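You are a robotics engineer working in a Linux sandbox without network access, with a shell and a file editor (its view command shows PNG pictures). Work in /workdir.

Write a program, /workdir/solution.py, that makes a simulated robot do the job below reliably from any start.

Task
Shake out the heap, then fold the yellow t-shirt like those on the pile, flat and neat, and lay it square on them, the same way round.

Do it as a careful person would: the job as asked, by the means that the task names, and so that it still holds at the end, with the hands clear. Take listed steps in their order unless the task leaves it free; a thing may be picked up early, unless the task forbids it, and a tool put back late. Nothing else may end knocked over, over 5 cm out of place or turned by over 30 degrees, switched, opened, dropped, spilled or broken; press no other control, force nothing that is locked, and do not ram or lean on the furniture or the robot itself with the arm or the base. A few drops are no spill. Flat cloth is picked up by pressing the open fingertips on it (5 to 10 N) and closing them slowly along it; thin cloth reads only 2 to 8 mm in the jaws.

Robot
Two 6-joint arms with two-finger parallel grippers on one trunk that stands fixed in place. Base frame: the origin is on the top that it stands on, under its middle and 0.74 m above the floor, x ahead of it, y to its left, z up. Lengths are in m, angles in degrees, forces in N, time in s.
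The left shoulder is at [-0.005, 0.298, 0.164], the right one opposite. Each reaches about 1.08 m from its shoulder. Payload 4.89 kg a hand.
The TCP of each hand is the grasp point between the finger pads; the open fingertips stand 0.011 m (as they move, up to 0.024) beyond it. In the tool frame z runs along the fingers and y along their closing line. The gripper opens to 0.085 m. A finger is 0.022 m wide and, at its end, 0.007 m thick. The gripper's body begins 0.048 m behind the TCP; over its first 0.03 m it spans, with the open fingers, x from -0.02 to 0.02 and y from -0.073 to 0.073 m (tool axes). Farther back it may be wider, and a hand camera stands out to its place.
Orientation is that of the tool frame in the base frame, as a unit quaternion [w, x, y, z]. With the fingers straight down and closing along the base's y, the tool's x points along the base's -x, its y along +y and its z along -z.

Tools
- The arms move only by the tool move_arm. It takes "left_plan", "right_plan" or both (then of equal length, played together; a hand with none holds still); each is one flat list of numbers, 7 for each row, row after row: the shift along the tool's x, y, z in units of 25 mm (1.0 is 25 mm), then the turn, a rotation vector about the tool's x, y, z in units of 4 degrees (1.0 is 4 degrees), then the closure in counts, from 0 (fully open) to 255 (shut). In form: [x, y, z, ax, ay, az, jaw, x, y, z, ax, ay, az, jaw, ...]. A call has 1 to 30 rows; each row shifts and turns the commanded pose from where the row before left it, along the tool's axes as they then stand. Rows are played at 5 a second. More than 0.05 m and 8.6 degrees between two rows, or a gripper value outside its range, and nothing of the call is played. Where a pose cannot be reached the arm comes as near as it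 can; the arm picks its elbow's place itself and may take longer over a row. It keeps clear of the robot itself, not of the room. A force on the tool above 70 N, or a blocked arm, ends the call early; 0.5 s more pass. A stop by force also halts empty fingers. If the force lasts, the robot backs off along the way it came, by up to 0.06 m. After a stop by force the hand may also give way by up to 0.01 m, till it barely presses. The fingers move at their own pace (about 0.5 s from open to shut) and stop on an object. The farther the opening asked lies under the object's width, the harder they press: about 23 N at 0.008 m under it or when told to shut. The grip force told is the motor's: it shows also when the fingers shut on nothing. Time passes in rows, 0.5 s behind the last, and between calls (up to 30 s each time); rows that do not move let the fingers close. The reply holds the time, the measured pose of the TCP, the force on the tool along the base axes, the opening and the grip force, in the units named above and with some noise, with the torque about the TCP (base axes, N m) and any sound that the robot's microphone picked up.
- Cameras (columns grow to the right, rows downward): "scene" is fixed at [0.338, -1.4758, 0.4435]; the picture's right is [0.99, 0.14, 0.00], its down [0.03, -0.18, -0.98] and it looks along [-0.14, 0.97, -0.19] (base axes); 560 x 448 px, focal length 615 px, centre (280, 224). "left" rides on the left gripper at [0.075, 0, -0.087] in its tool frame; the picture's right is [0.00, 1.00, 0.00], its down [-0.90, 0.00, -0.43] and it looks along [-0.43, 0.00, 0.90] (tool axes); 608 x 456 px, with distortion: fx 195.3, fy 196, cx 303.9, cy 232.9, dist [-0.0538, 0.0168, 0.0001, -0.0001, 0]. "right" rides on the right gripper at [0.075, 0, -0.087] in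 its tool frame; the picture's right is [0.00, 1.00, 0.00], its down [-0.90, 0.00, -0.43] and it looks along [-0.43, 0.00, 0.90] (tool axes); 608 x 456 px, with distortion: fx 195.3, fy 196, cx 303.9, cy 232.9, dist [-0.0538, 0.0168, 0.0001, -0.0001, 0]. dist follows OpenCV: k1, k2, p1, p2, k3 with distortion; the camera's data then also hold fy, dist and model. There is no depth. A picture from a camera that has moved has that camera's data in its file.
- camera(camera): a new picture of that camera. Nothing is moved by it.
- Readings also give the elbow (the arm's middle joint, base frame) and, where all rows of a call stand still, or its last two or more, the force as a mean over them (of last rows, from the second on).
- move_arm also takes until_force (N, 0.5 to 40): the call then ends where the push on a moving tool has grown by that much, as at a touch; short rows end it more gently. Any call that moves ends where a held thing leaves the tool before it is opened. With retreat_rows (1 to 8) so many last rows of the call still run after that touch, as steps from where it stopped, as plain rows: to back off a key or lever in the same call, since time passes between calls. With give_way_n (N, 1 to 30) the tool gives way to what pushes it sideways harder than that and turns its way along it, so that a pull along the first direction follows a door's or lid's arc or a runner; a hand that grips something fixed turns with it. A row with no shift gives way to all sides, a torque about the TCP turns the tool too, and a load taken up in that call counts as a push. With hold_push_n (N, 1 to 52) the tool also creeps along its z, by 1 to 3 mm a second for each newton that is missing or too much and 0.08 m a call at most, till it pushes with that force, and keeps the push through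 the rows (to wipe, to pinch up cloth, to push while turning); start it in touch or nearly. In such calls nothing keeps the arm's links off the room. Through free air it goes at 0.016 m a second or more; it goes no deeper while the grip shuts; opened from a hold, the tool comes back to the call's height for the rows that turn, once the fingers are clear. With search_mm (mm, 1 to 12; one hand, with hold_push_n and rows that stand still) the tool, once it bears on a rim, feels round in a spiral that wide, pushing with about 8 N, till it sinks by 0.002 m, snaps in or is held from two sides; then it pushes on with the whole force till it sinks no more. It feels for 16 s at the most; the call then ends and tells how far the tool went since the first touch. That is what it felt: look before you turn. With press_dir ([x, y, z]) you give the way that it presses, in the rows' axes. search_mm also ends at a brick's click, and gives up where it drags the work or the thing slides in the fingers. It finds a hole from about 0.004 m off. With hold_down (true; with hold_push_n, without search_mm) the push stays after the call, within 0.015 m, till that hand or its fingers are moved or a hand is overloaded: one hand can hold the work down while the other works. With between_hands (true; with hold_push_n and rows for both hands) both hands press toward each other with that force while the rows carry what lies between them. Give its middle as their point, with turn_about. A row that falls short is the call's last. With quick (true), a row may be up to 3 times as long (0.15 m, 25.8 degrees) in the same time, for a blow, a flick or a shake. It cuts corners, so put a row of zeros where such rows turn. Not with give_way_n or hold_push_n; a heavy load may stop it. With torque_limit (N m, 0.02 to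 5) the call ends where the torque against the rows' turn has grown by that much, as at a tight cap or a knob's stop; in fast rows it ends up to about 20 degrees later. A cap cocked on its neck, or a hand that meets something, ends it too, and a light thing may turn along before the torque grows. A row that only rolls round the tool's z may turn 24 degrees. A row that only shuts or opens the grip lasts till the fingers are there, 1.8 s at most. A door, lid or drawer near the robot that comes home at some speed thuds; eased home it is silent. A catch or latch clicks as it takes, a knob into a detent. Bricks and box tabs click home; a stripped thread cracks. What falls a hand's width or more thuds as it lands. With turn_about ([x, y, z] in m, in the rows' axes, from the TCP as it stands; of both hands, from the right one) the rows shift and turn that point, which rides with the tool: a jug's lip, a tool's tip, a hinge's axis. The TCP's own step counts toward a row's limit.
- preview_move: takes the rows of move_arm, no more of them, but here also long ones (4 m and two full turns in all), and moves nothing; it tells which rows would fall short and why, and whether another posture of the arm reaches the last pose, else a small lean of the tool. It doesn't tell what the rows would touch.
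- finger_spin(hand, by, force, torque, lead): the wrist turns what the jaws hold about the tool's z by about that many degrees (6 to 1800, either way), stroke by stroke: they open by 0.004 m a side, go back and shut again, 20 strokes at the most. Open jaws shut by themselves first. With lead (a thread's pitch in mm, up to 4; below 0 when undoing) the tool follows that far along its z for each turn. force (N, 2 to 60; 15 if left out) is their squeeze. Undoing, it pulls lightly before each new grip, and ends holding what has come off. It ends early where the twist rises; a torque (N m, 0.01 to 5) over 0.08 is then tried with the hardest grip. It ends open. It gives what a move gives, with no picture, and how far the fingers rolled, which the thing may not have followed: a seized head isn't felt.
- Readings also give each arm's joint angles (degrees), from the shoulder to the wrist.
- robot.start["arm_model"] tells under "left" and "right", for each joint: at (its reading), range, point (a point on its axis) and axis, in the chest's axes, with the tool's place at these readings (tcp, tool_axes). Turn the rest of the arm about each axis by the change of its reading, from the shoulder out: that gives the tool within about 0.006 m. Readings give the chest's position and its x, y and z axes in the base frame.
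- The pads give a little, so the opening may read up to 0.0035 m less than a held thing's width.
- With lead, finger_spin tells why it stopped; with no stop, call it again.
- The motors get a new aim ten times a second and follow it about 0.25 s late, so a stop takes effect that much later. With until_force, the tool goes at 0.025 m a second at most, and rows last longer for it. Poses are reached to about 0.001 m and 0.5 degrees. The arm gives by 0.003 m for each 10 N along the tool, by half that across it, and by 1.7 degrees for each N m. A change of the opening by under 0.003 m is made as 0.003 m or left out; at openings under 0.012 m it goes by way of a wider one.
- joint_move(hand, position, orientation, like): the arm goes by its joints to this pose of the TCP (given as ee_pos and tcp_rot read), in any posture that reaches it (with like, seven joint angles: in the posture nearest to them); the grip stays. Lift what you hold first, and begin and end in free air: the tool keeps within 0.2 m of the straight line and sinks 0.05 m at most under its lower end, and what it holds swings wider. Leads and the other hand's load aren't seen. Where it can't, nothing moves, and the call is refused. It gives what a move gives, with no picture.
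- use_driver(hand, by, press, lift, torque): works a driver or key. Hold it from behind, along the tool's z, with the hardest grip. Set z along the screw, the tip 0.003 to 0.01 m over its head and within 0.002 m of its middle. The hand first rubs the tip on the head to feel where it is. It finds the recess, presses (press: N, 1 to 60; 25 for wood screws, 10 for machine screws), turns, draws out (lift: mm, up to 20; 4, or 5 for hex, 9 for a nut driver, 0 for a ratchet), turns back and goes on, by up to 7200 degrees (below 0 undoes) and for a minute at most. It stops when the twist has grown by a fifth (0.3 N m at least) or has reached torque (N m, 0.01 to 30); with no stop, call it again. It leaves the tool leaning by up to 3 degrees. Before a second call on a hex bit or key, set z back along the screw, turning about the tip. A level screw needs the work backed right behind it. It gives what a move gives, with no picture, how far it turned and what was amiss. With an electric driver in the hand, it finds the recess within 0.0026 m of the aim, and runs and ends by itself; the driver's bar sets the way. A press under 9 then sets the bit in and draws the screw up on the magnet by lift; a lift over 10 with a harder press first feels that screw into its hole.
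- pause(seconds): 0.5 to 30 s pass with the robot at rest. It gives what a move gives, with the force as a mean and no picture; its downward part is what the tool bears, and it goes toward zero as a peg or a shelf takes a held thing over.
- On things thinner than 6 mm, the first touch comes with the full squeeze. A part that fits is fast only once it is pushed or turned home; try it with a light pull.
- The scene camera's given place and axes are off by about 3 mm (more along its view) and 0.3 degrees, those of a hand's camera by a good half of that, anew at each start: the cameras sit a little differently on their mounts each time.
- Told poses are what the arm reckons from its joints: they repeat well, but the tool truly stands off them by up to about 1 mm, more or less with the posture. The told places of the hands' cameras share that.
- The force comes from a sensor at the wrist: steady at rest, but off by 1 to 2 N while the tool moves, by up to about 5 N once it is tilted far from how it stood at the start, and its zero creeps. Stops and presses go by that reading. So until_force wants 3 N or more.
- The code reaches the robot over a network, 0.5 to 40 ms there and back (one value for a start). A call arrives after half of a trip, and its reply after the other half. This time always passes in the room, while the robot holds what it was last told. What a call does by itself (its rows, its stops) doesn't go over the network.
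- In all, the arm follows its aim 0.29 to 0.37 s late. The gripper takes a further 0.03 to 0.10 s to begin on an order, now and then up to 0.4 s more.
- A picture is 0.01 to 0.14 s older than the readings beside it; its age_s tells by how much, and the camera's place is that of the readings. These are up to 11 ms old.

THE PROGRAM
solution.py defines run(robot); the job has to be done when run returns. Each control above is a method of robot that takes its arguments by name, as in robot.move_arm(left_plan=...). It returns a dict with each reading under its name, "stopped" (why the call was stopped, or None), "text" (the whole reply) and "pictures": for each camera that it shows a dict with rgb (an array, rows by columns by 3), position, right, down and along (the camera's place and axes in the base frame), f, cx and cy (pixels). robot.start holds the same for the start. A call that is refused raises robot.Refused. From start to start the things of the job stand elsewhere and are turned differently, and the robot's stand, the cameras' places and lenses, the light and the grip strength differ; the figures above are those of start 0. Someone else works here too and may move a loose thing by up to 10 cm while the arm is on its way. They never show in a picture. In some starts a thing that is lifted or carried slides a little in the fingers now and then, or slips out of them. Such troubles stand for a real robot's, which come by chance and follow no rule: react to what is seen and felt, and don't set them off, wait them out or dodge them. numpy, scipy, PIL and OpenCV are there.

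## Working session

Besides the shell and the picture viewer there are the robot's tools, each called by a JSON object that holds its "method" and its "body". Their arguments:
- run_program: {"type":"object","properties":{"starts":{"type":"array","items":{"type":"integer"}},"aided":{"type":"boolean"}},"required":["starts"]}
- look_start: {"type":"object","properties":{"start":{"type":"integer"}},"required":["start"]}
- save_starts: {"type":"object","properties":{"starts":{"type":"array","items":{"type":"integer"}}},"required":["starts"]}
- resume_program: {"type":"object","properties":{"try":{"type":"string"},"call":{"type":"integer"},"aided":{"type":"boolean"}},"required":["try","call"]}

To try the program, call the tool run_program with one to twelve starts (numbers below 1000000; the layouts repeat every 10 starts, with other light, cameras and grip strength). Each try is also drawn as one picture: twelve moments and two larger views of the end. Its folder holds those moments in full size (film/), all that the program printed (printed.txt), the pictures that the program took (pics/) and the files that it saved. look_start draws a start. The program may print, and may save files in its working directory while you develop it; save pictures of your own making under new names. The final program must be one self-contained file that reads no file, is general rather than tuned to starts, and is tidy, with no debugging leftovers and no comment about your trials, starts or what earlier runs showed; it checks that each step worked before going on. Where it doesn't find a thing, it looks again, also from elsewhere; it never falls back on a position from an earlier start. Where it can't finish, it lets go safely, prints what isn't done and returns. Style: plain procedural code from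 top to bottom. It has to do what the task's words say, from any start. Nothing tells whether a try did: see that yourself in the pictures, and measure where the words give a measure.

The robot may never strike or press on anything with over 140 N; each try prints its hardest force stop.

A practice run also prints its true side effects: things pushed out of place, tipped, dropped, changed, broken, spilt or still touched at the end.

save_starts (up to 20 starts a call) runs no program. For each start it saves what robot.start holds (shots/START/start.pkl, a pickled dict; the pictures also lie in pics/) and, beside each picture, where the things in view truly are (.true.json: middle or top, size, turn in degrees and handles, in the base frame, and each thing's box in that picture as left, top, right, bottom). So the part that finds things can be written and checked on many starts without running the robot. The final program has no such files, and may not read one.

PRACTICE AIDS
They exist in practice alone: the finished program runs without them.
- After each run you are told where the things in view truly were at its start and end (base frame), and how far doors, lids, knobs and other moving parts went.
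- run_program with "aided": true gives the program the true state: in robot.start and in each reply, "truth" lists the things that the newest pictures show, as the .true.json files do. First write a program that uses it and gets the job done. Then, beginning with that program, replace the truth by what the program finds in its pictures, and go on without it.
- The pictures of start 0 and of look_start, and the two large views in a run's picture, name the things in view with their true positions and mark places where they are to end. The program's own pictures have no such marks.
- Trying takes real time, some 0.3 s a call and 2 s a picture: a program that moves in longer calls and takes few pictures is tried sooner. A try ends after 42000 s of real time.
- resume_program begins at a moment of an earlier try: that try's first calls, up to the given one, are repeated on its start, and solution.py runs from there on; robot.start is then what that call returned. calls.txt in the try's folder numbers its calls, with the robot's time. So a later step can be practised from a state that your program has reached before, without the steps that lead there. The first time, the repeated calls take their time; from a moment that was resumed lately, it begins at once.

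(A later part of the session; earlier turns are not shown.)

View /tmp/a1.png

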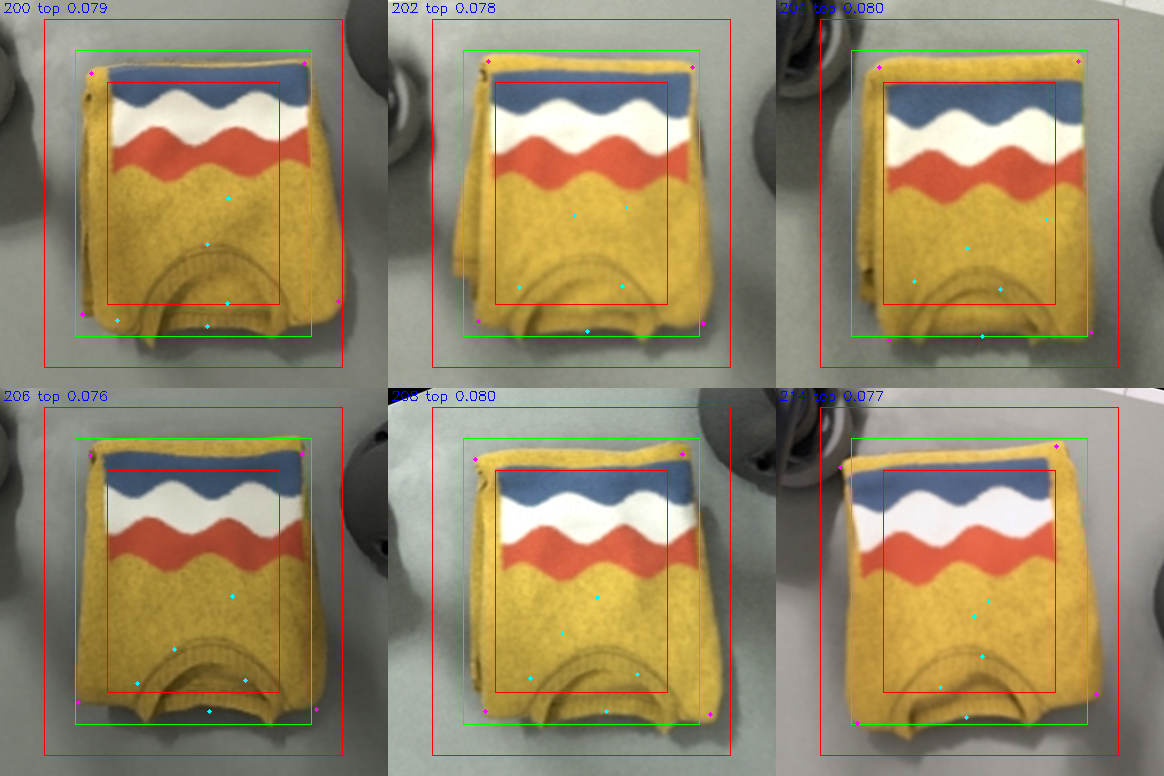

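View /tmp/a2.png

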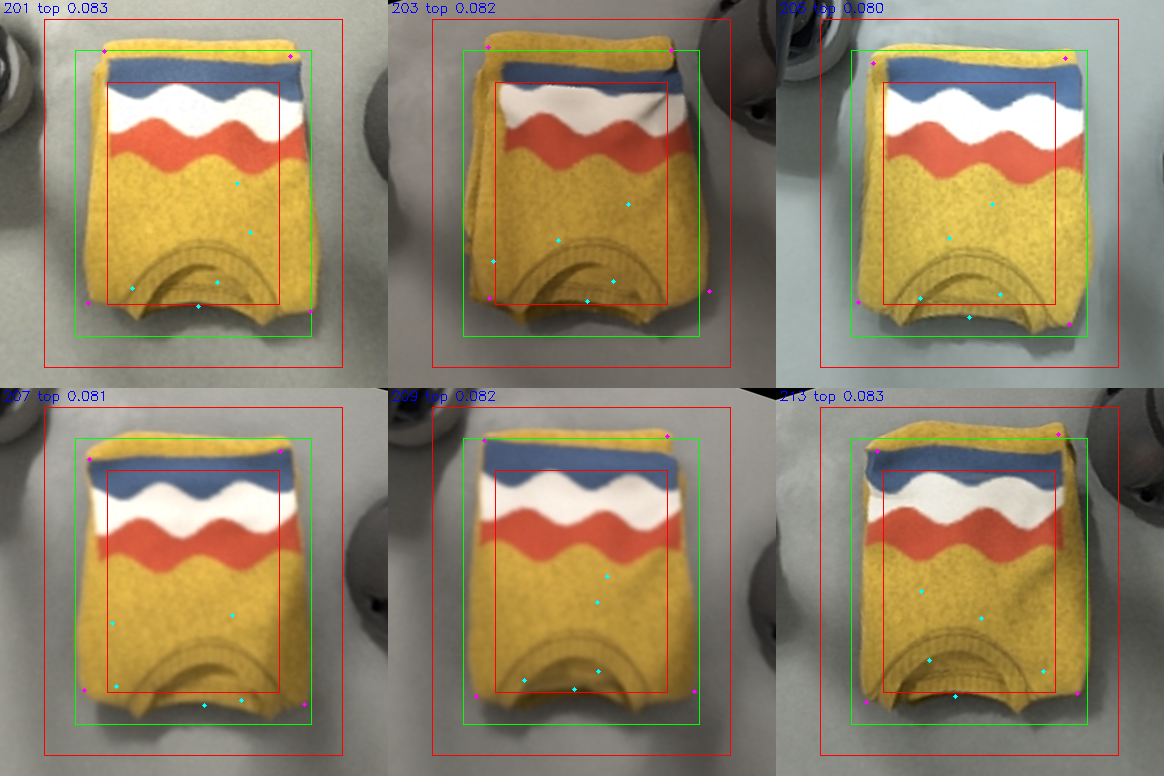

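```bash
cd /workdir/dev; cp parts_N/* parts/; cat parts/a_head.py; cat parts/f_run.py; wc -l parts/*
```

```text
"""Shake out a heaped t-shirt, fold it like those on the pile and lay it on them."""
import itertools

import cv2
import numpy as np
from scipy import ndimage, optimize, stats
from scipy.spatial.transform import Rotation

# Hand 0 is the left one, hand 1 the right one.  A pose is [x, y, z, yaw, lean, roll, gap]:
# the point between the fingertips, the turn about the vertical, the tilt along the closing
# line, the tilt about the closing line and the opening.
HANDS = ("left", "right")
SIDE = (1.0, -1.0)
UP = np.array([0.0, 0.0, 1.0])
FINGERS_DOWN = np.diag([-1.0, 1.0, -1.0])
WALL_X = 0.70
MOST_ROLL = 82  # At 90 degrees of roll, yaw and lean can no longer be told apart.

# The table's top as a grid of cells.
CELL = 0.002
GRID = np.stack(np.meshgrid(np.arange(-0.07, 0.696, CELL), np.arange(-0.47, 0.55, CELL), indexing="ij"), -1)
PILE_TOP = 0.042

# Half of the shirt's pattern: across from its middle, and down from the top of its collar.
NECK, SHOULDER, SLEEVE = (0.055, 0.0), (0.17, 0.055), (0.247, 0.11)
CUFF, ARMPIT, HEM = (0.197, 0.176), (0.16, 0.17), (0.153, 0.424)
FOLD_LINES = [(53, 0.2), (127, 0.2), (0, 0), (180, 0), (27, 0.046), (153, 0.046), (-90, -0.11)]
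PATTERN_ORIGIN = np.array([0.3, -0.17])

# Where the shirt is spread for folding (x, y, the collar's heading), and how its edges are pinched.
SPREAD_POSE, WORK_SPOT = np.array([0.365, 0.11, 102.0]), (0.41, -0.1)
GAP, BITE, PRESS, STROKE, LAY_HEIGHT = 0.04, 0.025, 0.001, 0.025, 0.008

# The spans between two far ends of the shirt, and the areas that it covers as a heap, with its hem out, open and flat.
LONG_SPAN, LONGEST_SPAN = 0.435, 0.53
HEAP_AREA, HEM_AREA, OPEN_AREA, FLAT_AREA = 0.06, 0.092, 0.115, 0.134

# When to give up: failed steps, seconds for spreading the shirt, and corrections of its place on the pile.
SETBACKS, PATIENCE, CORRECTIONS = 15, 1050, 2

# The way of two held ends in a lay: the share of their turn that is done, their middle, their height and roll.
ENDS_WAY = [(0.5, (0.42, 0.0), 0.32, -15), (1, (0.29, -0.04), 0.43, -20), (1, (0.24, -0.04), 0.33, -20),
            (1, (0.4, -0.08), 0.17, -15), (1, (0.545, -0.11), 0.02, -10)]

# The hem's way in a lay: the share of its turn that is done, its distance from the collar's place and its height.
HEM_WAY = [(0.5, 0.2, 0.47), (0.75, 0.2, 0.46), (1, 0.2, 0.42), (1, 0, 0.22), (1, -0.04, 0.44), (1, -0.04, 0.4),
           (1, 0.06, 0.365), (1, 0.14, 0.305), (1, 0.235, 0.21), (1, 0.345, 0.088), (1, HEM[1] - BITE, LAY_HEIGHT)]

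# For each side's fold, at the sleeve and at the hem: its line beyond the pile's half width, and the height to let go at.
SIDE_FOLDS = {-1: ((0.006, 0.005), (0.02, 0.014)), 1: ((-0.009, -0.022), (0.03, 0.014))}

# For the fold in half: the fingers' opening, how far in they pinch, an allowance for the bend and the height to let go at.
HALF_FOLD = (0.05, 0.028, 0.012, 0.022)

# The folded shirt's size beyond the pile's.  It is folded a little narrower, since it spreads when it is carried.
SIZE_MARGINS, SIZE_TOLERANCE = {"width": -0.006, "length": 0.004}, 0.021

# How the folded shirt is pinched, and the way of its held edge over the pile, in hanging lengths back and up.
PACKET_GAP, PACKET_BITE, PACKET_LOSSES, COLLAR_LEAD = 0.055, 0.01, (0.033, 0.016), 0.002
LIFT = (0.07, 0.13)
PACKET_LANES = [(0.068, -0.068), (0.055, -0.07), (0.07, -0.055)]
PACKET_WAY = [(-0.18, 1.12), (-0.075, 0.98), (0.245, 0.84), (0.525, 0.6), (0.805, 0.32), (1.025, 0.09)]

# The arms and the camera mast as capsules.
LINK_RADII = np.array([0.081, 0.09, 0.054, 0.078, 0.04, 0.057, 0.036, 0.038, 0.016, 0.018, 0.018, 0.009])
MAST = np.array([[[0.005, 0.0, 0.1], [-0.187, 0.007, 0.9]],
                 [[0.0, 0.003, 0.0], [0.0, 0.003, 0.018]],
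                 [[-0.03, 0.0, 0.08], [0.0, 0.0, 0.08]]])
MAST_RADII = np.array([0.019, 0.063, 0.038])
ROOM = 0.035

# How far the planner may shift each number of a pose.
FIXED = (0, 0, 0, 0, 0, 0)
ON_CLOTH = (0, 0, 0, 0, 0, 6)
ON_END = (0, 0, 0, 15, 0, 6)
SET_DOWN = (0, 0, 0, 8, 8, 12)
SQUARELY = (0, 0, 0, 8, 15, 20)
CARRY = (0, 0, 0, 30, 25, 25)
LOOSE = (0.02, 0.02, 0.01, 30, 25, 25)
VIEW = (0.02, 0.02, 0.02, 10, 5, 5)
FREE = (0.08, 0.08, 0.05, 40, 25, 25)

state = {}


def unit(v):
    return v / (np.linalg.norm(v, axis=-1, keepdims=True) + 1e-12)


def dot(a, b):
    return np.einsum("...i,...i", a, b)


def heading(degrees):
    return np.array([np.cos(np.radians(degrees)), np.sin(np.radians(degrees))])


def bearing(v):
    return np.degrees(np.arctan2(v[1], v[0]))


def wrap(degrees):
    return (degrees + 180) % 360 - 180


def nearest_way(axis, rough):
    """Of the two headings along an axis, the one that is nearer to the rough one."""
    return rough + wrap(2 * (axis - rough)) / 2


class Trouble(Exception):
    """A step did not work."""


class OutOfReach(Trouble):
    """The hands cannot get to where a step needs them."""


def check(good, otherwise):
    if not good:
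        raise Trouble(otherwise)


# ---------------------------------------------------------------- the job

def put_down():
    """Lay down whatever the hands still hold, and let go of it."""
    held = [hand for hand in (0, 1) if state["holding"][hand] and has_cloth(hand)]
    state["holding"] = [hand in held for hand in (0, 1)]
    try:
        if held and state["poses"][held, 2].max() > 0.14:
            if len(held) == 2:
                let_go([held.pop()])
            stroke = [state["poses"][held[0]]] + trailing_stroke(held[0])
            keys = choose([{held[0]: stroke}], [FIXED, LOOSE, LOOSE, SET_DOWN])[1]
            travel(keys[0])
            follow(keys[1:])
        elif held:
            low = state["poses"].copy()
            on_pile = signed_distance(filled(corners(state["pile"])))
            low[held, 2] = np.minimum(low[held, 2], 0.03 + PILE_TOP * (sample(on_pile, low[held, :2]) < 0.06))
            follow([low], hands=held)
    finally:
        if held:
            let_go(held)


def one_round():
    """Look at the shirt and take the job one step further, noting what is still undone.  Tells whether to go on.

    After several failed rounds in a row, it goes back to an earlier step.
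    """
    stacked = state["stacked"] and packet_on_pile()
    if stacked:
        patch, box, square = stacked
        if square:
            state["undone"] = None
        if square or state["corrections"] == CORRECTIONS:
            return False
        state["corrections"] += 1
        stack(patch, box, PILE_TOP)
        return True
    spot = state["spot"]
    state.update(spot=WORK_SPOT, stacked=False)
    shirt = find_shirt(spot)
    packet = neat_packet(shirt)
    if packet and state["stuck"] < 4:
        state["undone"] = "the folded shirt does not lie square on the pile"
        find_pile()
        stack(shirt, packet, 0.0)
        return True
    state["undone"] = "the shirt is not folded and not on the pile"
    if state["stuck"] >= 2 or not fold(shirt):
        state.update(spread=None, undone="the shirt is not spread out, not folded and not on the pile")
        if state["reply"]["clock"] > PATIENCE:
            return False
        spread(shirt)
    return True


def run(robot):
    begin(robot)
    draw_pattern()
    going = True
    while going and state["setbacks"] < SETBACKS and state["reply"]["clock"] < 1.25 * PATIENCE:
        try:
            put_down()
            if state["spot"] is None:
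                heap = shirt_in(find_pile())
                state["spot"] = heap["centre"] if heap else WORK_SPOT
            going = one_round()
            state["stuck"] = 0
        except (Trouble, robot.Refused) as trouble:
            print("A step failed:", trouble)
            state["setbacks"] += 1
            state["stuck"] += 1
    try:
        put_down()
    except (Trouble, robot.Refused) as trouble:
        print("While letting go:", trouble)
    if state["undone"]:
        print("Not done:", state["undone"])
  121 parts/a_head.py
  171 parts/b_plan.py
  171 parts/c_move.py
  229 parts/d_see.py
  432 parts/e_steps.py
   81 parts/f_run.py
 1205 total
```

```bash
cd /workdir/dev; cat parts/e_steps.py
```

```text
# ---------------------------------------------------------------- looking for things

def photo(hand):
    return state["robot"].camera(camera=HANDS[hand])["pictures"][HANDS[hand]]


def look(spot, height=0.41):
    """Bring a free hand's camera over a spot of the table and take a picture."""
    hand = 1 if state["holding"][0] else 0
    x = np.clip(spot[0] - 0.02, 0.22, 0.42)
    roll = max(0.0, 4 + np.degrees(np.arctan2(x - spot[0], height + 0.1)))
    pose = pose_at((x + 0.075 - 0.002 * roll, np.clip(spot[1], -0.25, 0.3 if x > 0.3 else 0.15)), height, 0, 0, roll, 0.085)
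    travel(choose([{hand: [pose]}], [VIEW], either_way=False)[1][0])
    return photo(hand)


def find_pile():
    """Look for the pile, where it was last seen and then elsewhere; returns the picture that shows it."""
    spots = [state["pile"]["centre"]] if "pile" in state else []
    for spot in spots + [(0.13, 0.15), (0.13, -0.15), (0.42, 0.2), (0.42, -0.2)]:
        for _ in range(2):
            picture = look(spot, 0.33)
            boxes = [box for box in map(as_packet, patches(top_view(picture, PILE_TOP - 0.004))) if box]
            if not boxes:
                break
            box = min(boxes, key=lambda box: np.linalg.norm(box["centre"] - spot))
            if np.linalg.norm(box["centre"] - spot) < 0.08:
                state["pile"] = box
                return picture
            spot = box["centre"]
    raise Trouble("the pile is not to be seen")


def shirt_in(picture):
    """The largest patch of cloth beside the pile.  A small one is a thick one, and is seen at a greater height."""
    for height in (0.005, 0.018):
        view = top_view(picture, height)
        shirt = next(iter(patches(view, pile_shadow(view))), None)
        if not shirt or shirt["area"] > HEAP_AREA:
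            break
    return shirt


def find_shirt(spot):
    """Look at the shirt from right above it, beginning at this spot."""
    others = [(0.42, -0.15), (0.15, -0.2), (0.42, 0.3), (0.15, 0.2)]
    for _ in range(6):
        shirt = shirt_in(look(spot))
        if shirt and shirt["whole"] and np.linalg.norm(shirt["centre"] - spot) < 0.14:
            return shirt
        if shirt:
            spot = shirt["centre"]
        elif others:
            spot = others.pop(0)
    raise Trouble("the shirt is not to be seen")


def still_there(shirt, hand, height):
    """Whether the cloth under a hovering hand lies as it did in the last look."""
    view = top_view(photo(hand), height + 0.006)
    near = view["seen"] & ~view["dark"] & (np.linalg.norm(GRID - state["poses"][hand, :2], axis=-1) < 0.06)
    inside, outside = near & (shirt["distance"] < -0.008), near & (shirt["distance"] > 0.03)
    return (inside & ~view["cloth"]).sum() + (outside & view["cloth"]).sum() < 0.35 * near.sum() + 1


def take(shirt, options, freedom, thick=False):
    """Pinch the shirt where the best option begins; returns its hands and the key poses that follow."""
    option, keys = choose(options, freedom)
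    hands = [hand for hand in sorted(option) if not state["holding"][hand]]
    hover = keys[0].copy()
    hover[hands, 2] += 0.13 if thick else 0.08
    travel(hover)
    if not still_there(shirt, hands[0], keys[0, hands[0], 2]):
        raise Trouble("the shirt is no longer where it was seen")
    pinch(keys[0], hands, thick)
    keys[1:, sorted(option), 6] = 0
    return sorted(option), keys[1:]


# ---------------------------------------------------------------- shaking out

def end_grip(shirt, end):
    """A point just inside an end of the shirt, and the heading from the end to it."""
    inward = unit(shirt["points"][np.linalg.norm(shirt["points"] - end, axis=1) < 0.06].mean(0) - end)
    return end + 0.02 * inward, bearing(inward)


def far_ends(shirt, origin):
    """Ends of the shirt that lie apart from each other, those farthest from the origin first."""
    outline, ends = shirt["outline"], []
    for point in outline[np.argsort(-np.linalg.norm(outline - origin, axis=1))]:
        if all(np.linalg.norm(point - end) > 0.06 for end in ends):
            ends.append(point)
    return ends[:8]


def third_corner(shirt):
    """If the shirt lies doubled between two far ends, the corner that stands off from that line."""
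    first = far_ends(shirt, shirt["centre"])[0]
    span = far_ends(shirt, first)[0] - first
    off = np.abs((shirt["outline"] - first) @ heading(bearing(span) + 90))
    return [shirt["outline"][off.argmax()]] if np.linalg.norm(span) > 0.4 and off.max() > 0.1 else []


def trailing_stroke(hand):
    """From high up, down and across the table, so that what hangs from the hand comes to lie behind it."""
    side = SIDE[hand]
    return [pose_at((0.45, -0.15 * side), 0.565, -90 * side, 0, -50),
            pose_at((0.45, 0.1 * side), 0.3, -90 * side, 0, -20),
            pose_at((0.45, 0.4 * side), 0.025, -90 * side, 0, -10)]


def draw_out(shirt, choices, thick=False):
    """Lift the shirt by one end, shake it and lay it out at full length.  The hand keeps its hold."""
    options = []
    for hand, end in choices:
        point, inward = end_grip(shirt, end)
        turn = nearest_way(inward, -70 * SIDE[hand])
        options.append({hand: [pose_at(point, 0, turn, gap=0.06), pose_at(point, 0.15, turn)] + trailing_stroke(hand)})
    hands, keys = take(shirt, options, [ON_END, LOOSE, LOOSE, LOOSE, SET_DOWN], thick)
    lift_and_shake(keys[:2])
    follow(keys[2:], step=0.06, quick=True)
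    return hands[0]


def lay_down(keys, onward):
    """Lift the shirt with both hands, draw it taut, shake it and lay it down along the keys."""
    width, held = spacing(keys[2]), spacing(state["poses"])
    lifting = spaced(keys[:3], min(held, width))
    if held < width - 0.012:
        lifting = cleared(lifting)
        follow(lifting, step=0.07, quick=True)
        if follow(spaced(lifting[2:], width), until_force=2.5):
            width = spacing(state["poses"]) - 0.012
        lifting = spaced(lifting[2:], width)
    lift_and_shake(lifting)
    follow(cleared(spaced(keys[3:], width)), step=0.04)
    let_go([0, 1], onward)


def lay_between(shirt, ends):
    """Take an end of the shirt in each hand that holds none yet, and lay it down doubled along that line."""
    first, apart = 80 + wrap(bearing(ends[0] - ends[1]) - 80), np.linalg.norm(ends[0] - ends[1])
    option = {}
    for hand, side in enumerate(SIDE):
        start, facing = state["poses"][hand], -90 - 90 * side
        if not state["holding"][hand]:
            point, inward = end_grip(shirt, ends[hand])
            start = pose_at(point, 0, nearest_way(inward, first + facing), gap=0.06)
        option[hand] = [start, pose_at(start, 0.12, start[3])]
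        for share, middle, z, roll in ENDS_WAY:
            turn, span = first + share * (80 - first), LONGEST_SPAN if share == 1 else apart - 0.03
            option[hand].append(pose_at(middle + side * span / 2 * heading(turn), z, turn + facing, 0, roll))
    lay_down(take(shirt, [option], [ON_END] + [CARRY] * len(ENDS_WAY) + [SET_DOWN])[1], None)


def shake_out(shirt, choices):
    """Hang the shirt by an end, then by its lowest end, and so on, till it is held across its longest span."""
    state["lays"] = []
    for lift in range(3):
        holder = draw_out(shirt, choices, thick=lift == 0 and shirt["area"] < HEAP_AREA)
        held = state["poses"][holder, :2].copy()
        shirt = find_shirt((0.45, 0.15 * SIDE[holder]))
        ends = far_ends(shirt, held)
        if np.linalg.norm(ends[0] - held) > LONG_SPAN or lift == 2:
            return lay_between(shirt, (ends[0], held) if holder else (held, ends[0]))
        let_go([holder])
        choices = [(1 - holder, end) for end in ends[:2]]


def spreading_place():
    """The pose in which the shirt is to be spread, clear of the pile."""
    pose, pile = SPREAD_POSE.copy(), signed_distance(filled(corners(state["pile"])))
    while pose[1] > 0.02 and sample(pile, place(pose, state["rim"])).min() < 0.015:
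        pose[1] -= 0.01
    return pose


def lay_by_sleeves(shirt, tips, face_up, turn_over):
    """Hang the shirt by its sleeves and lay it with its hem stretched out.

    The collar may fall over the print, so the face that is up is noted.
    """
    lay_between(shirt, tips if turn_over else tips[::-1])
    state["face_up"] = face_up != turn_over


def lay_by_hem(shirt, pose, face_up):
    """Hang the shirt by its hem and lay it on its front.  A drape the other way first sets the sleeves trailing."""
    goal, upward = spreading_place(), heading(pose[2])
    grips = []
    for side in SIDE:
        outward = side * heading(pose[2] - 90)
        corner = tip_near(shirt, place(pose, [(side * HEM[0], HEM[1])])[0], unit(outward - upward))
        grips.append(corner - 0.017 * outward + (BITE - GAP / 2) * upward)
    route = [(share, place(goal, [(0, down)])[0], z) for share, down, z in HEM_WAY]
    route.insert(0, (0.25, (np.mean(grips, 0) + route[0][1]) / 2, 0.32))
    options = []
    for order in (-1, 1) if face_up else (1, -1):
        starts = grips[::order]
        first = 90 + wrap(pose[2] - 90 * order - 90)
        last = goal[2] + 90 * order * (1 if face_up else -1)
        option = {}
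        for hand, (start, side) in enumerate(zip(starts, SIDE)):
            option[hand] = [pose_at(start, 0, first, gap=GAP), pose_at(start + 0.03 * upward, 0.1, first)]
            for share, middle, z in route:
                turn = first + share * (last - first)
                option[hand].append(pose_at(middle + side * (HEM[0] - 0.017) * heading(turn), z, turn))
        options.append(option)
    lay_down(take(shirt, options, [ON_CLOTH] + [CARRY] * len(route) + [SET_DOWN])[1], goal[2] + 180)


def lies_free(pose, corner):
    """Whether this corner of a doubled shirt lies at the fold's end, or with no other part over or under it."""
    normal = heading(pose[3])
    point = corner - [np.sign(corner[0]) * BITE, 0]
    other = point - 2 * (point @ normal - pose[4]) * normal
    return abs(corner @ normal - pose[4]) < 0.12 or sample(state["pattern"], other[None] + PATTERN_ORIGIN)[0] > 0.01


def is_face_up(shirt):
    return len(shirt["red"]) * CELL ** 2 > 0.0008


def flat_pose(shirt):
    """The shirt's pose if it lies flat on its front where it is to be folded, else None.

    The sleeves end up inside, so they may be curled.  Each further lay asks a little less of the neck.
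    """
    if shirt["area"] < FLAT_AREA or is_face_up(shirt):
        return None
    goal = spreading_place()
    pose, error = fit_body(refine(goal, shirt)[0], shirt)
    across = (shirt["outline"] - pose[:2]) @ heading(pose[2] - 90)
    marks = np.array([NECK, (0.09, 0.017), (0.16, 0.045), (0.16, 0.19)])
    dents = np.array([sample(shirt["distance"], place(pose, marks * [side, 1])) for side in SIDE])
    slack = 0.001 * len(state["lays"])
    even = error < 0.008 and dents[:, :3].max() < 0.013 + 2 * slack and dents[:, 3].sum() < 0.005 + slack
    placed = np.all(np.abs(pose - goal) < (0.035, 0.06, 12))
    return pose if even and placed and min(-across.min(), across.max()) > 0.18 else None


def ways_to_lay(shirt):
    """The lays that the shirt's outline allows, the most promising first."""
    face_up = state["face_up"] or is_face_up(shirt)
    hem = find_hem(shirt) if shirt["area"] > HEM_AREA else None
    sleeves = np.array(SLEEVE) * [(1, 1), (-1, 1)]
    if shirt["area"] > OPEN_AREA:
        pose, error = recognise(shirt, [()])
        free = error < 0.03
    else:
        pose, error = recognise(shirt, FOLD_LINES)
        free = error < 0.0115 and all(lies_free(pose, sleeve) for sleeve in sleeves)
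    tips = np.array([tip_near(shirt, tip, unit(tip - shirt["centre"])) for tip in place(pose, sleeves)])
    by_hem = [] if hem is None else [(lay_by_hem, hem, face_up)]
    by_sleeves = [(lay_by_sleeves, tips, face_up, turn_over) for turn_over in (face_up, not face_up) if free]
    # A lay by the hem ends flat.  One by the sleeves is better at turning the shirt over and at freeing a tucked part.
    enough = 1 if face_up else 2
    return by_sleeves + by_hem if state["lays"][-enough:] == [lay_by_hem] * enough else by_hem + by_sleeves


def spread(shirt):
    """Do what brings the shirt nearer to lying flat on its front."""
    ways = ways_to_lay(shirt) if len(state["lays"]) < 9 and state["stuck"] < 4 else []
    state["face_up"] = False
    for lay, *how in ways:
        state["lays"].append(lay)
        try:
            return lay(shirt, *how)
        except OutOfReach:
            pass
    choices = [(hand, end) for end in third_corner(shirt) + far_ends(shirt, shirt["centre"]) for hand in (0, 1)]
    first = state["setbacks"] % len(choices)
    shake_out(shirt, choices[first:] + choices[:first])


# ---------------------------------------------------------------- folding

def fold_over(shirt, starts, ends, gap, rise, lean, heights, orders):
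    """Pinch the shirt with the inner fingers at two points, and carry these over in an arc to two others."""
    way = unit((ends - starts).sum(0))
    phases = np.linspace(0, 1, 6)
    strokes = []
    for start, end, height in zip(starts - gap / 2 * way, ends, heights):
        strokes.append([pose_at(start + (end - start) * (1 - np.cos(np.pi * t)) / 2,
                                rise * np.linalg.norm(end - start) / 2 * np.sin(np.pi * t) + height * t,
                                bearing(way) - 90, -lean * np.clip(1.7 * t - 0.7, 0, 1), gap=gap) for t in phases])
    options = [dict(zip(order, strokes)) for order in orders]
    follow(take(shirt, options, [ON_CLOTH] + [CARRY] * 4 + [SET_DOWN])[1], step=0.03)
    let_go([0, 1], bearing(way))


def fold_side(shirt, pose, side):
    """Fold a sleeve and its side over the back, along a line that gives the pile's width."""
    margins, heights = SIDE_FOLDS[side]
    upward, outward = heading(pose[2]), side * heading(pose[2] - 90)
    sleeve, corner = place(pose, np.array([SLEEVE, HEM]) * [side, 1])
    starts = np.array([tip_near(shirt, sleeve, outward) - 0.003 * upward,
                       tip_near(shirt, corner, unit(outward - upward)) + 0.017 * upward]) - BITE * outward
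    line = place(pose, [(0, SLEEVE[1]), (0, HEM[1])]) + np.outer(state["pile"]["width"] / 2 + np.array(margins), outward)
    normal = heading(bearing(line[0] - line[1]) + 90)
    state["spread"] = pose
    fold_over(shirt, starts, starts - 2 * np.outer((starts - line[0]) @ normal, normal), GAP, 0.8, 40, heights, [(0, 1)])


def fold_in_half(shirt, strip):
    """Fold the hem up over the sleeves, along a line that gives the pile's length."""
    gap, depth, allowance, height = HALF_FOLD
    upward, across = heading(strip["heading"]), heading(strip["heading"] + 90)
    lanes = strip["back"] + np.outer([1, -1], across) * (strip["width"] / 2 - 0.022)
    line = strip["length"] - state["pile"]["length"] - allowance
    fold_over(shirt, lanes + depth * upward, lanes + (2 * line - depth) * upward, gap, 0.7, 32, (height, height), [(1, 0), (0, 1)])
    state["spot"] = strip["back"] + (line + 0.1) * upward


def one_side_folded(shirt):
    """The shirt's pose if its first side lies folded over along the right line, else None."""
    half_width = state["pile"]["width"] / 2
    pose, error = refine(np.append(state["spread"], [180, half_width]), shirt)
    pose = fit_body(pose[:3], shirt, -0.06)[0]
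    edge = np.max((shirt["outline"] - pose[:2]) @ heading(pose[2] + 90))
    return pose if error < 0.011 and abs(edge - half_width) < 0.03 else None


def matches_pile(box, *sizes):
    return all(abs(box[size] - state["pile"][size] - SIZE_MARGINS[size]) < SIZE_TOLERANCE for size in sizes)


def neat_strip(shirt):
    """The shirt's box if both of its sides lie folded in to the pile's width, else None."""
    strip = measure(shirt, state["spread"][2])
    straight = strip["ragged"] < 0.02 and abs(strip["length"] - HEM[1]) < 0.035 and not is_face_up(shirt)
    return strip if straight and matches_pile(strip, "width") else None


def neat_packet(shirt):
    """The shirt's box if it lies folded to the size of the pile, on either face, else None."""
    packet = as_packet(shirt) if is_face_up(shirt) or state["spread"] is None else measure(shirt, state["spread"][2])
    neat = packet and packet["ragged"] < 0.02 and packet["fill"] > 0.85
    return packet if neat and matches_pile(packet, "width", "length") else None


def fold(shirt):
    """Make the fold that the shirt is ready for, if any; tells whether there was one."""
    strip = None if state["spread"] is None else neat_strip(shirt)
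    folded = None if state["spread"] is None or strip else one_side_folded(shirt)
    flat = flat_pose(shirt)
    try:
        if strip:
            fold_in_half(shirt, strip)
        elif folded is not None:
            fold_side(shirt, folded, 1)
        elif flat is not None:
            fold_side(shirt, flat, -1)
        else:
            return False
    except OutOfReach:
        return False
    return True


# ---------------------------------------------------------------- stacking

def way_onto_pile(hanging):
    """The way of the held edge that sets the end of a shirt hanging this long on the pile's, and lays the rest down.

    Each row holds the edge's middle, its height, the collar's heading and the lean of the hands.
    """
    pile = state["pile"]
    return np.array([[*(pile["centre"] + (pile["length"] / 2 + COLLAR_LEAD - back * hanging) * heading(pile["heading"])),
                      PILE_TOP + up * hanging, pile["heading"], 15 * min(1, 1.5 * up)] for back, up in PACKET_WAY])


def edge_strokes(way, lanes, gap):
    return {hand: [pose_at(row[:2] + lane * heading(row[3] + 90), row[2], row[3] + 90, -row[4], gap=gap) for row in way]
            for hand, lane in enumerate(lanes)}


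def pile_has_moved():
    """With the shirt hanging before it, see by its print whether the pile has been moved, and note its new place."""
    pile = state["pile"]
    for band in whole_bands(top_view(photo(1), PILE_TOP - 0.004), pile):
        moved = moved_with_print(pile, band, pile["heading"])
        if 0.012 < np.linalg.norm(corners(moved) - corners(pile), axis=1).mean() < 0.13:
            state["pile"] = moved
    return state["pile"] is not pile


def stack(patch, packet, height):
    """Lift the folded shirt from this height by its folded edge, let it hang and lay it on the pile with its front up."""
    turn_over = not is_face_up(patch)
    hanging = packet["length"] - PACKET_LOSSES[turn_over]
    way, onward = way_onto_pile(hanging), heading(packet["heading"])
    grip = np.array([*(packet["back"] + PACKET_BITE * onward), height, wrap(packet["heading"] + 180 * turn_over), 0])
    hung = np.array([*(grip[:2] + LIFT[1] * onward), way[0, 2], grip[3], 8])
    carry = np.vstack([grip + [*(LIFT[0] * onward), 0.11, 0, 0], np.linspace(hung, way[0], 4)])
    whole = np.vstack([grip, carry, way[1:]])
    options = [edge_strokes(whole, lanes, PACKET_GAP) for lanes in PACKET_LANES]
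    keys = take(patch, options, [(0, 0, 0, 3, 4, 12 if height else 3)] + [SQUARELY] * (len(whole) - 1), thick=True)[1]
    follow(keys[:len(carry)], step=0.035)
    state["stacked"] = True
    keys = keys[len(carry) - 1:]
    if pile_has_moved():
        lanes = (keys[0, :, :2] - way[0, :2]) @ heading(way[0, 3] + 90)
        way = np.vstack([way[0], way_onto_pile(hanging)])
        keys = choose([edge_strokes(way, lanes, 0.0)], [SQUARELY] * len(way))[1]
    follow(keys[1:], step=0.022)
    let_go([0, 1])


def packet_on_pile():
    """Look at the pile; returns the patch there, the box of the folded shirt on it and whether that lies square.

    Returns None if much of the shirt lies beside the pile.  The left arm's shoulder stands close by the pile,
    so the right hand looks while the left one keeps that shoulder swung away.
    """
    pile = state["pile"]
    option = {0: [pose_at((-0.05, 0.2), 0.3, -90, gap=0.04)], 1: [pose_at(pile["centre"] + (0.075, -0.03), 0.35, 0, gap=0.085)]}
    travel(choose([option], [VIEW], either_way=False)[1][0])
    picture = photo(1)
    beside = shirt_in(picture)
    if beside and beside["area"] > 0.013:
        return None
    bands = whole_bands(top_view(picture, PILE_TOP + 0.028), pile)
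    check(bands, "the folded shirt is not to be seen on the pile")
    box = moved_with_print(pile, max(bands, key=lambda band: band.mean(0) @ heading(pile["heading"])), pile["heading"])
    patch = min(patches(top_view(picture, PILE_TOP + 0.01)), key=lambda patch: np.linalg.norm(patch["centre"] - box["centre"]))
    together = measure(patch, pile["heading"])
    aligned = np.linalg.norm(box["centre"] - pile["centre"]) < 0.02 and abs(wrap(box["heading"] - pile["heading"])) < 10
    return patch, box, aligned and all(together[size] - pile[size] < 0.042 for size in SIZE_MARGINS)
```

```bash
cd /workdir; for s in 201 203 205 207 209 213; do echo == $s; grep -i -E "on pile|pile" runs/023_start$s/trace.txt | cut -c1-260 | tail -6; done; cat dev/z_a.py | head -120; cat dev/build.sh
```

```text
== 201
   2.6     9 #2      pile {'heading': -2.203, 'back': [0.006, 0.194], 'length': 0.214, 'width': 0.177, 'centre': [0.113, 0.19], 'ragged': 0.002, 'fill': 0.952}
 168.2  5554 #83     pile {'heading': -2.534, 'back': [0.006, 0.194], 'length': 0.214, 'width': 0.177, 'centre': [0.113, 0.189], 'ragged': 0.002, 'fill': 0.954}
 183.4  6063 #92     pile now {'heading': -2.534, 'back': [0.006, 0.194], 'length': 0.214, 'width': 0.177, 'centre': [0.113, 0.189], 'ragged': 0.002, 'fill': 0.954}
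 192.1  6396 #100    on pile ({'heading': -5.52, 'back': [0.006, 0.202], 'length': 0.214, 'width': 0.177, 'centre': [0.112, 0.192], 'ragged': 0.002, 'fill': 0.954}, 'together', {'heading': -1.364, 'back': [-0.012, 0.195], 'length': 0.221, 'width': 0.174, 'cent
== 203
   2.5     9 #2      pile {'heading': -15.945, 'back': [0.027, 0.234], 'length': 0.214, 'width': 0.179, 'centre': [0.13, 0.205], 'ragged': 0.002, 'fill': 0.949}
 210.9  6571 #103    pile {'heading': -15.945, 'back': [0.027, 0.234], 'length': 0.213, 'width': 0.179, 'centre': [0.129, 0.204], 'ragged': 0.002, 'fill': 0.951}
 227.5  6942 #112    pile now {'heading': -15.945, 'back': [0.027, 0.234], 'length': 0.213, 'width': 0.179, 'centre': [0.129, 0.204], 'ragged': 0.002, 'fill': 0.951}
 236.3  7228 #120    on pile ({'heading': -20.727, 'back': [0.032, 0.249], 'length': 0.213, 'width': 0.179, 'centre': [0.132, 0.211], 'ragged': 0.002, 'fill': 0.951}, 'together', {'heading': -13.861, 'back': [0.008, 0.237], 'length': 0.228, 'width': 0.183, 'ce
== 205
   2.9     9 #2      pile {'heading': 9.465, 'back': [0.018, 0.162], 'length': 0.214, 'width': 0.179, 'centre': [0.124, 0.179], 'ragged': 0.002, 'fill': 0.942}
 299.3  8349 #139    pile {'heading': 9.728, 'back': [0.018, 0.16], 'length': 0.214, 'width': 0.179, 'centre': [0.124, 0.179], 'ragged': 0.001, 'fill': 0.943}
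 314.2  8608 #148    pile now {'heading': 9.728, 'back': [0.018, 0.16], 'length': 0.214, 'width': 0.179, 'centre': [0.124, 0.179], 'ragged': 0.001, 'fill': 0.943}
 322.9  8799 #156    on pile ({'heading': 3.838, 'back': [0.023, 0.173], 'length': 0.214, 'width': 0.179, 'centre': [0.13, 0.18], 'ragged': 0.001, 'fill': 0.943}, 'together', {'heading': 10.01, 'back': [0.008, 0.16], 'length': 0.223, 'width': 0.178, 'centre': 
== 207
   2.0     8 #2      pile {'heading': 15.501, 'back': [0.022, 0.188], 'length': 0.214, 'width': 0.179, 'centre': [0.125, 0.216], 'ragged': 0.003, 'fill': 0.945}
 185.7  5841 #94     pile {'heading': 15.546, 'back': [0.022, 0.187], 'length': 0.214, 'width': 0.178, 'centre': [0.125, 0.216], 'ragged': 0.003, 'fill': 0.945}
 202.2  6388 #103    pile now {'heading': 15.546, 'back': [0.022, 0.187], 'length': 0.214, 'width': 0.178, 'centre': [0.125, 0.216], 'ragged': 0.003, 'fill': 0.945}
 211.4  6674 #111    on pile ({'heading': 15.505, 'back': [0.029, 0.189], 'length': 0.214, 'width': 0.178, 'centre': [0.132, 0.218], 'ragged': 0.003, 'fill': 0.945}, 'together', {'heading': 13.493, 'back': [0.009, 0.189], 'length': 0.223, 'width': 0.176, 'cent
== 209
   3.0    10 #2      pile {'heading': 19.29, 'back': [0.018, 0.161], 'length': 0.215, 'width': 0.178, 'centre': [0.119, 0.197], 'ragged': 0.003, 'fill': 0.947}
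 166.1  5500 #81     pile {'heading': 19.12, 'back': [0.018, 0.162], 'length': 0.214, 'width': 0.178, 'centre': [0.12, 0.197], 'ragged': 0.003, 'fill': 0.947}
 181.9  5996 #90     pile now {'heading': 19.12, 'back': [0.018, 0.162], 'length': 0.214, 'width': 0.178, 'centre': [0.12, 0.197], 'ragged': 0.003, 'fill': 0.947}
 191.2  6330 #98     on pile ({'heading': 16.607, 'back': [0.019, 0.161], 'length': 0.214, 'width': 0.178, 'centre': [0.122, 0.192], 'ragged': 0.003, 'fill': 0.947}, 'together', {'heading': 18.434, 'back': [0.003, 0.158], 'length': 0.222, 'width': 0.173, 'cent
== 213
   2.4     9 #2      pile {'heading': -15.751, 'back': [0.031, 0.235], 'length': 0.213, 'width': 0.178, 'centre': [0.133, 0.206], 'ragged': 0.002, 'fill': 0.952}
 184.7  5985 #90     pile {'heading': -15.819, 'back': [0.033, 0.234], 'length': 0.212, 'width': 0.178, 'centre': [0.135, 0.205], 'ragged': 0.002, 'fill': 0.95}
 200.2  6428 #99     pile now {'heading': -15.819, 'back': [0.033, 0.234], 'length': 0.212, 'width': 0.178, 'centre': [0.135, 0.205], 'ragged': 0.002, 'fill': 0.95}
 210.2  6756 #107    on pile ({'heading': -18.58, 'back': [0.03, 0.23], 'length': 0.212, 'width': 0.178, 'centre': [0.13, 0.196], 'ragged': 0.002, 'fill': 0.95}, 'together', {'heading': -15.521, 'back': [0.011, 0.242], 'length': 0.226, 'width': 0.179, 'centre'


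# ================================================================ practice settings (not part of the program)
SPREAD_HOURS, FOLD_HOURS = 3.3, 4.6
def variant(number): return {}
#!/bin/sh
# build.sh [settings]: the program, with the practice log if settings are named
cd /workdir/dev; cat parts/[a-f]_*.py > ../solution.py
[ -n "$1" ] && cat $1 z_log.py >> ../solution.py
wc -l ../solution.py
```

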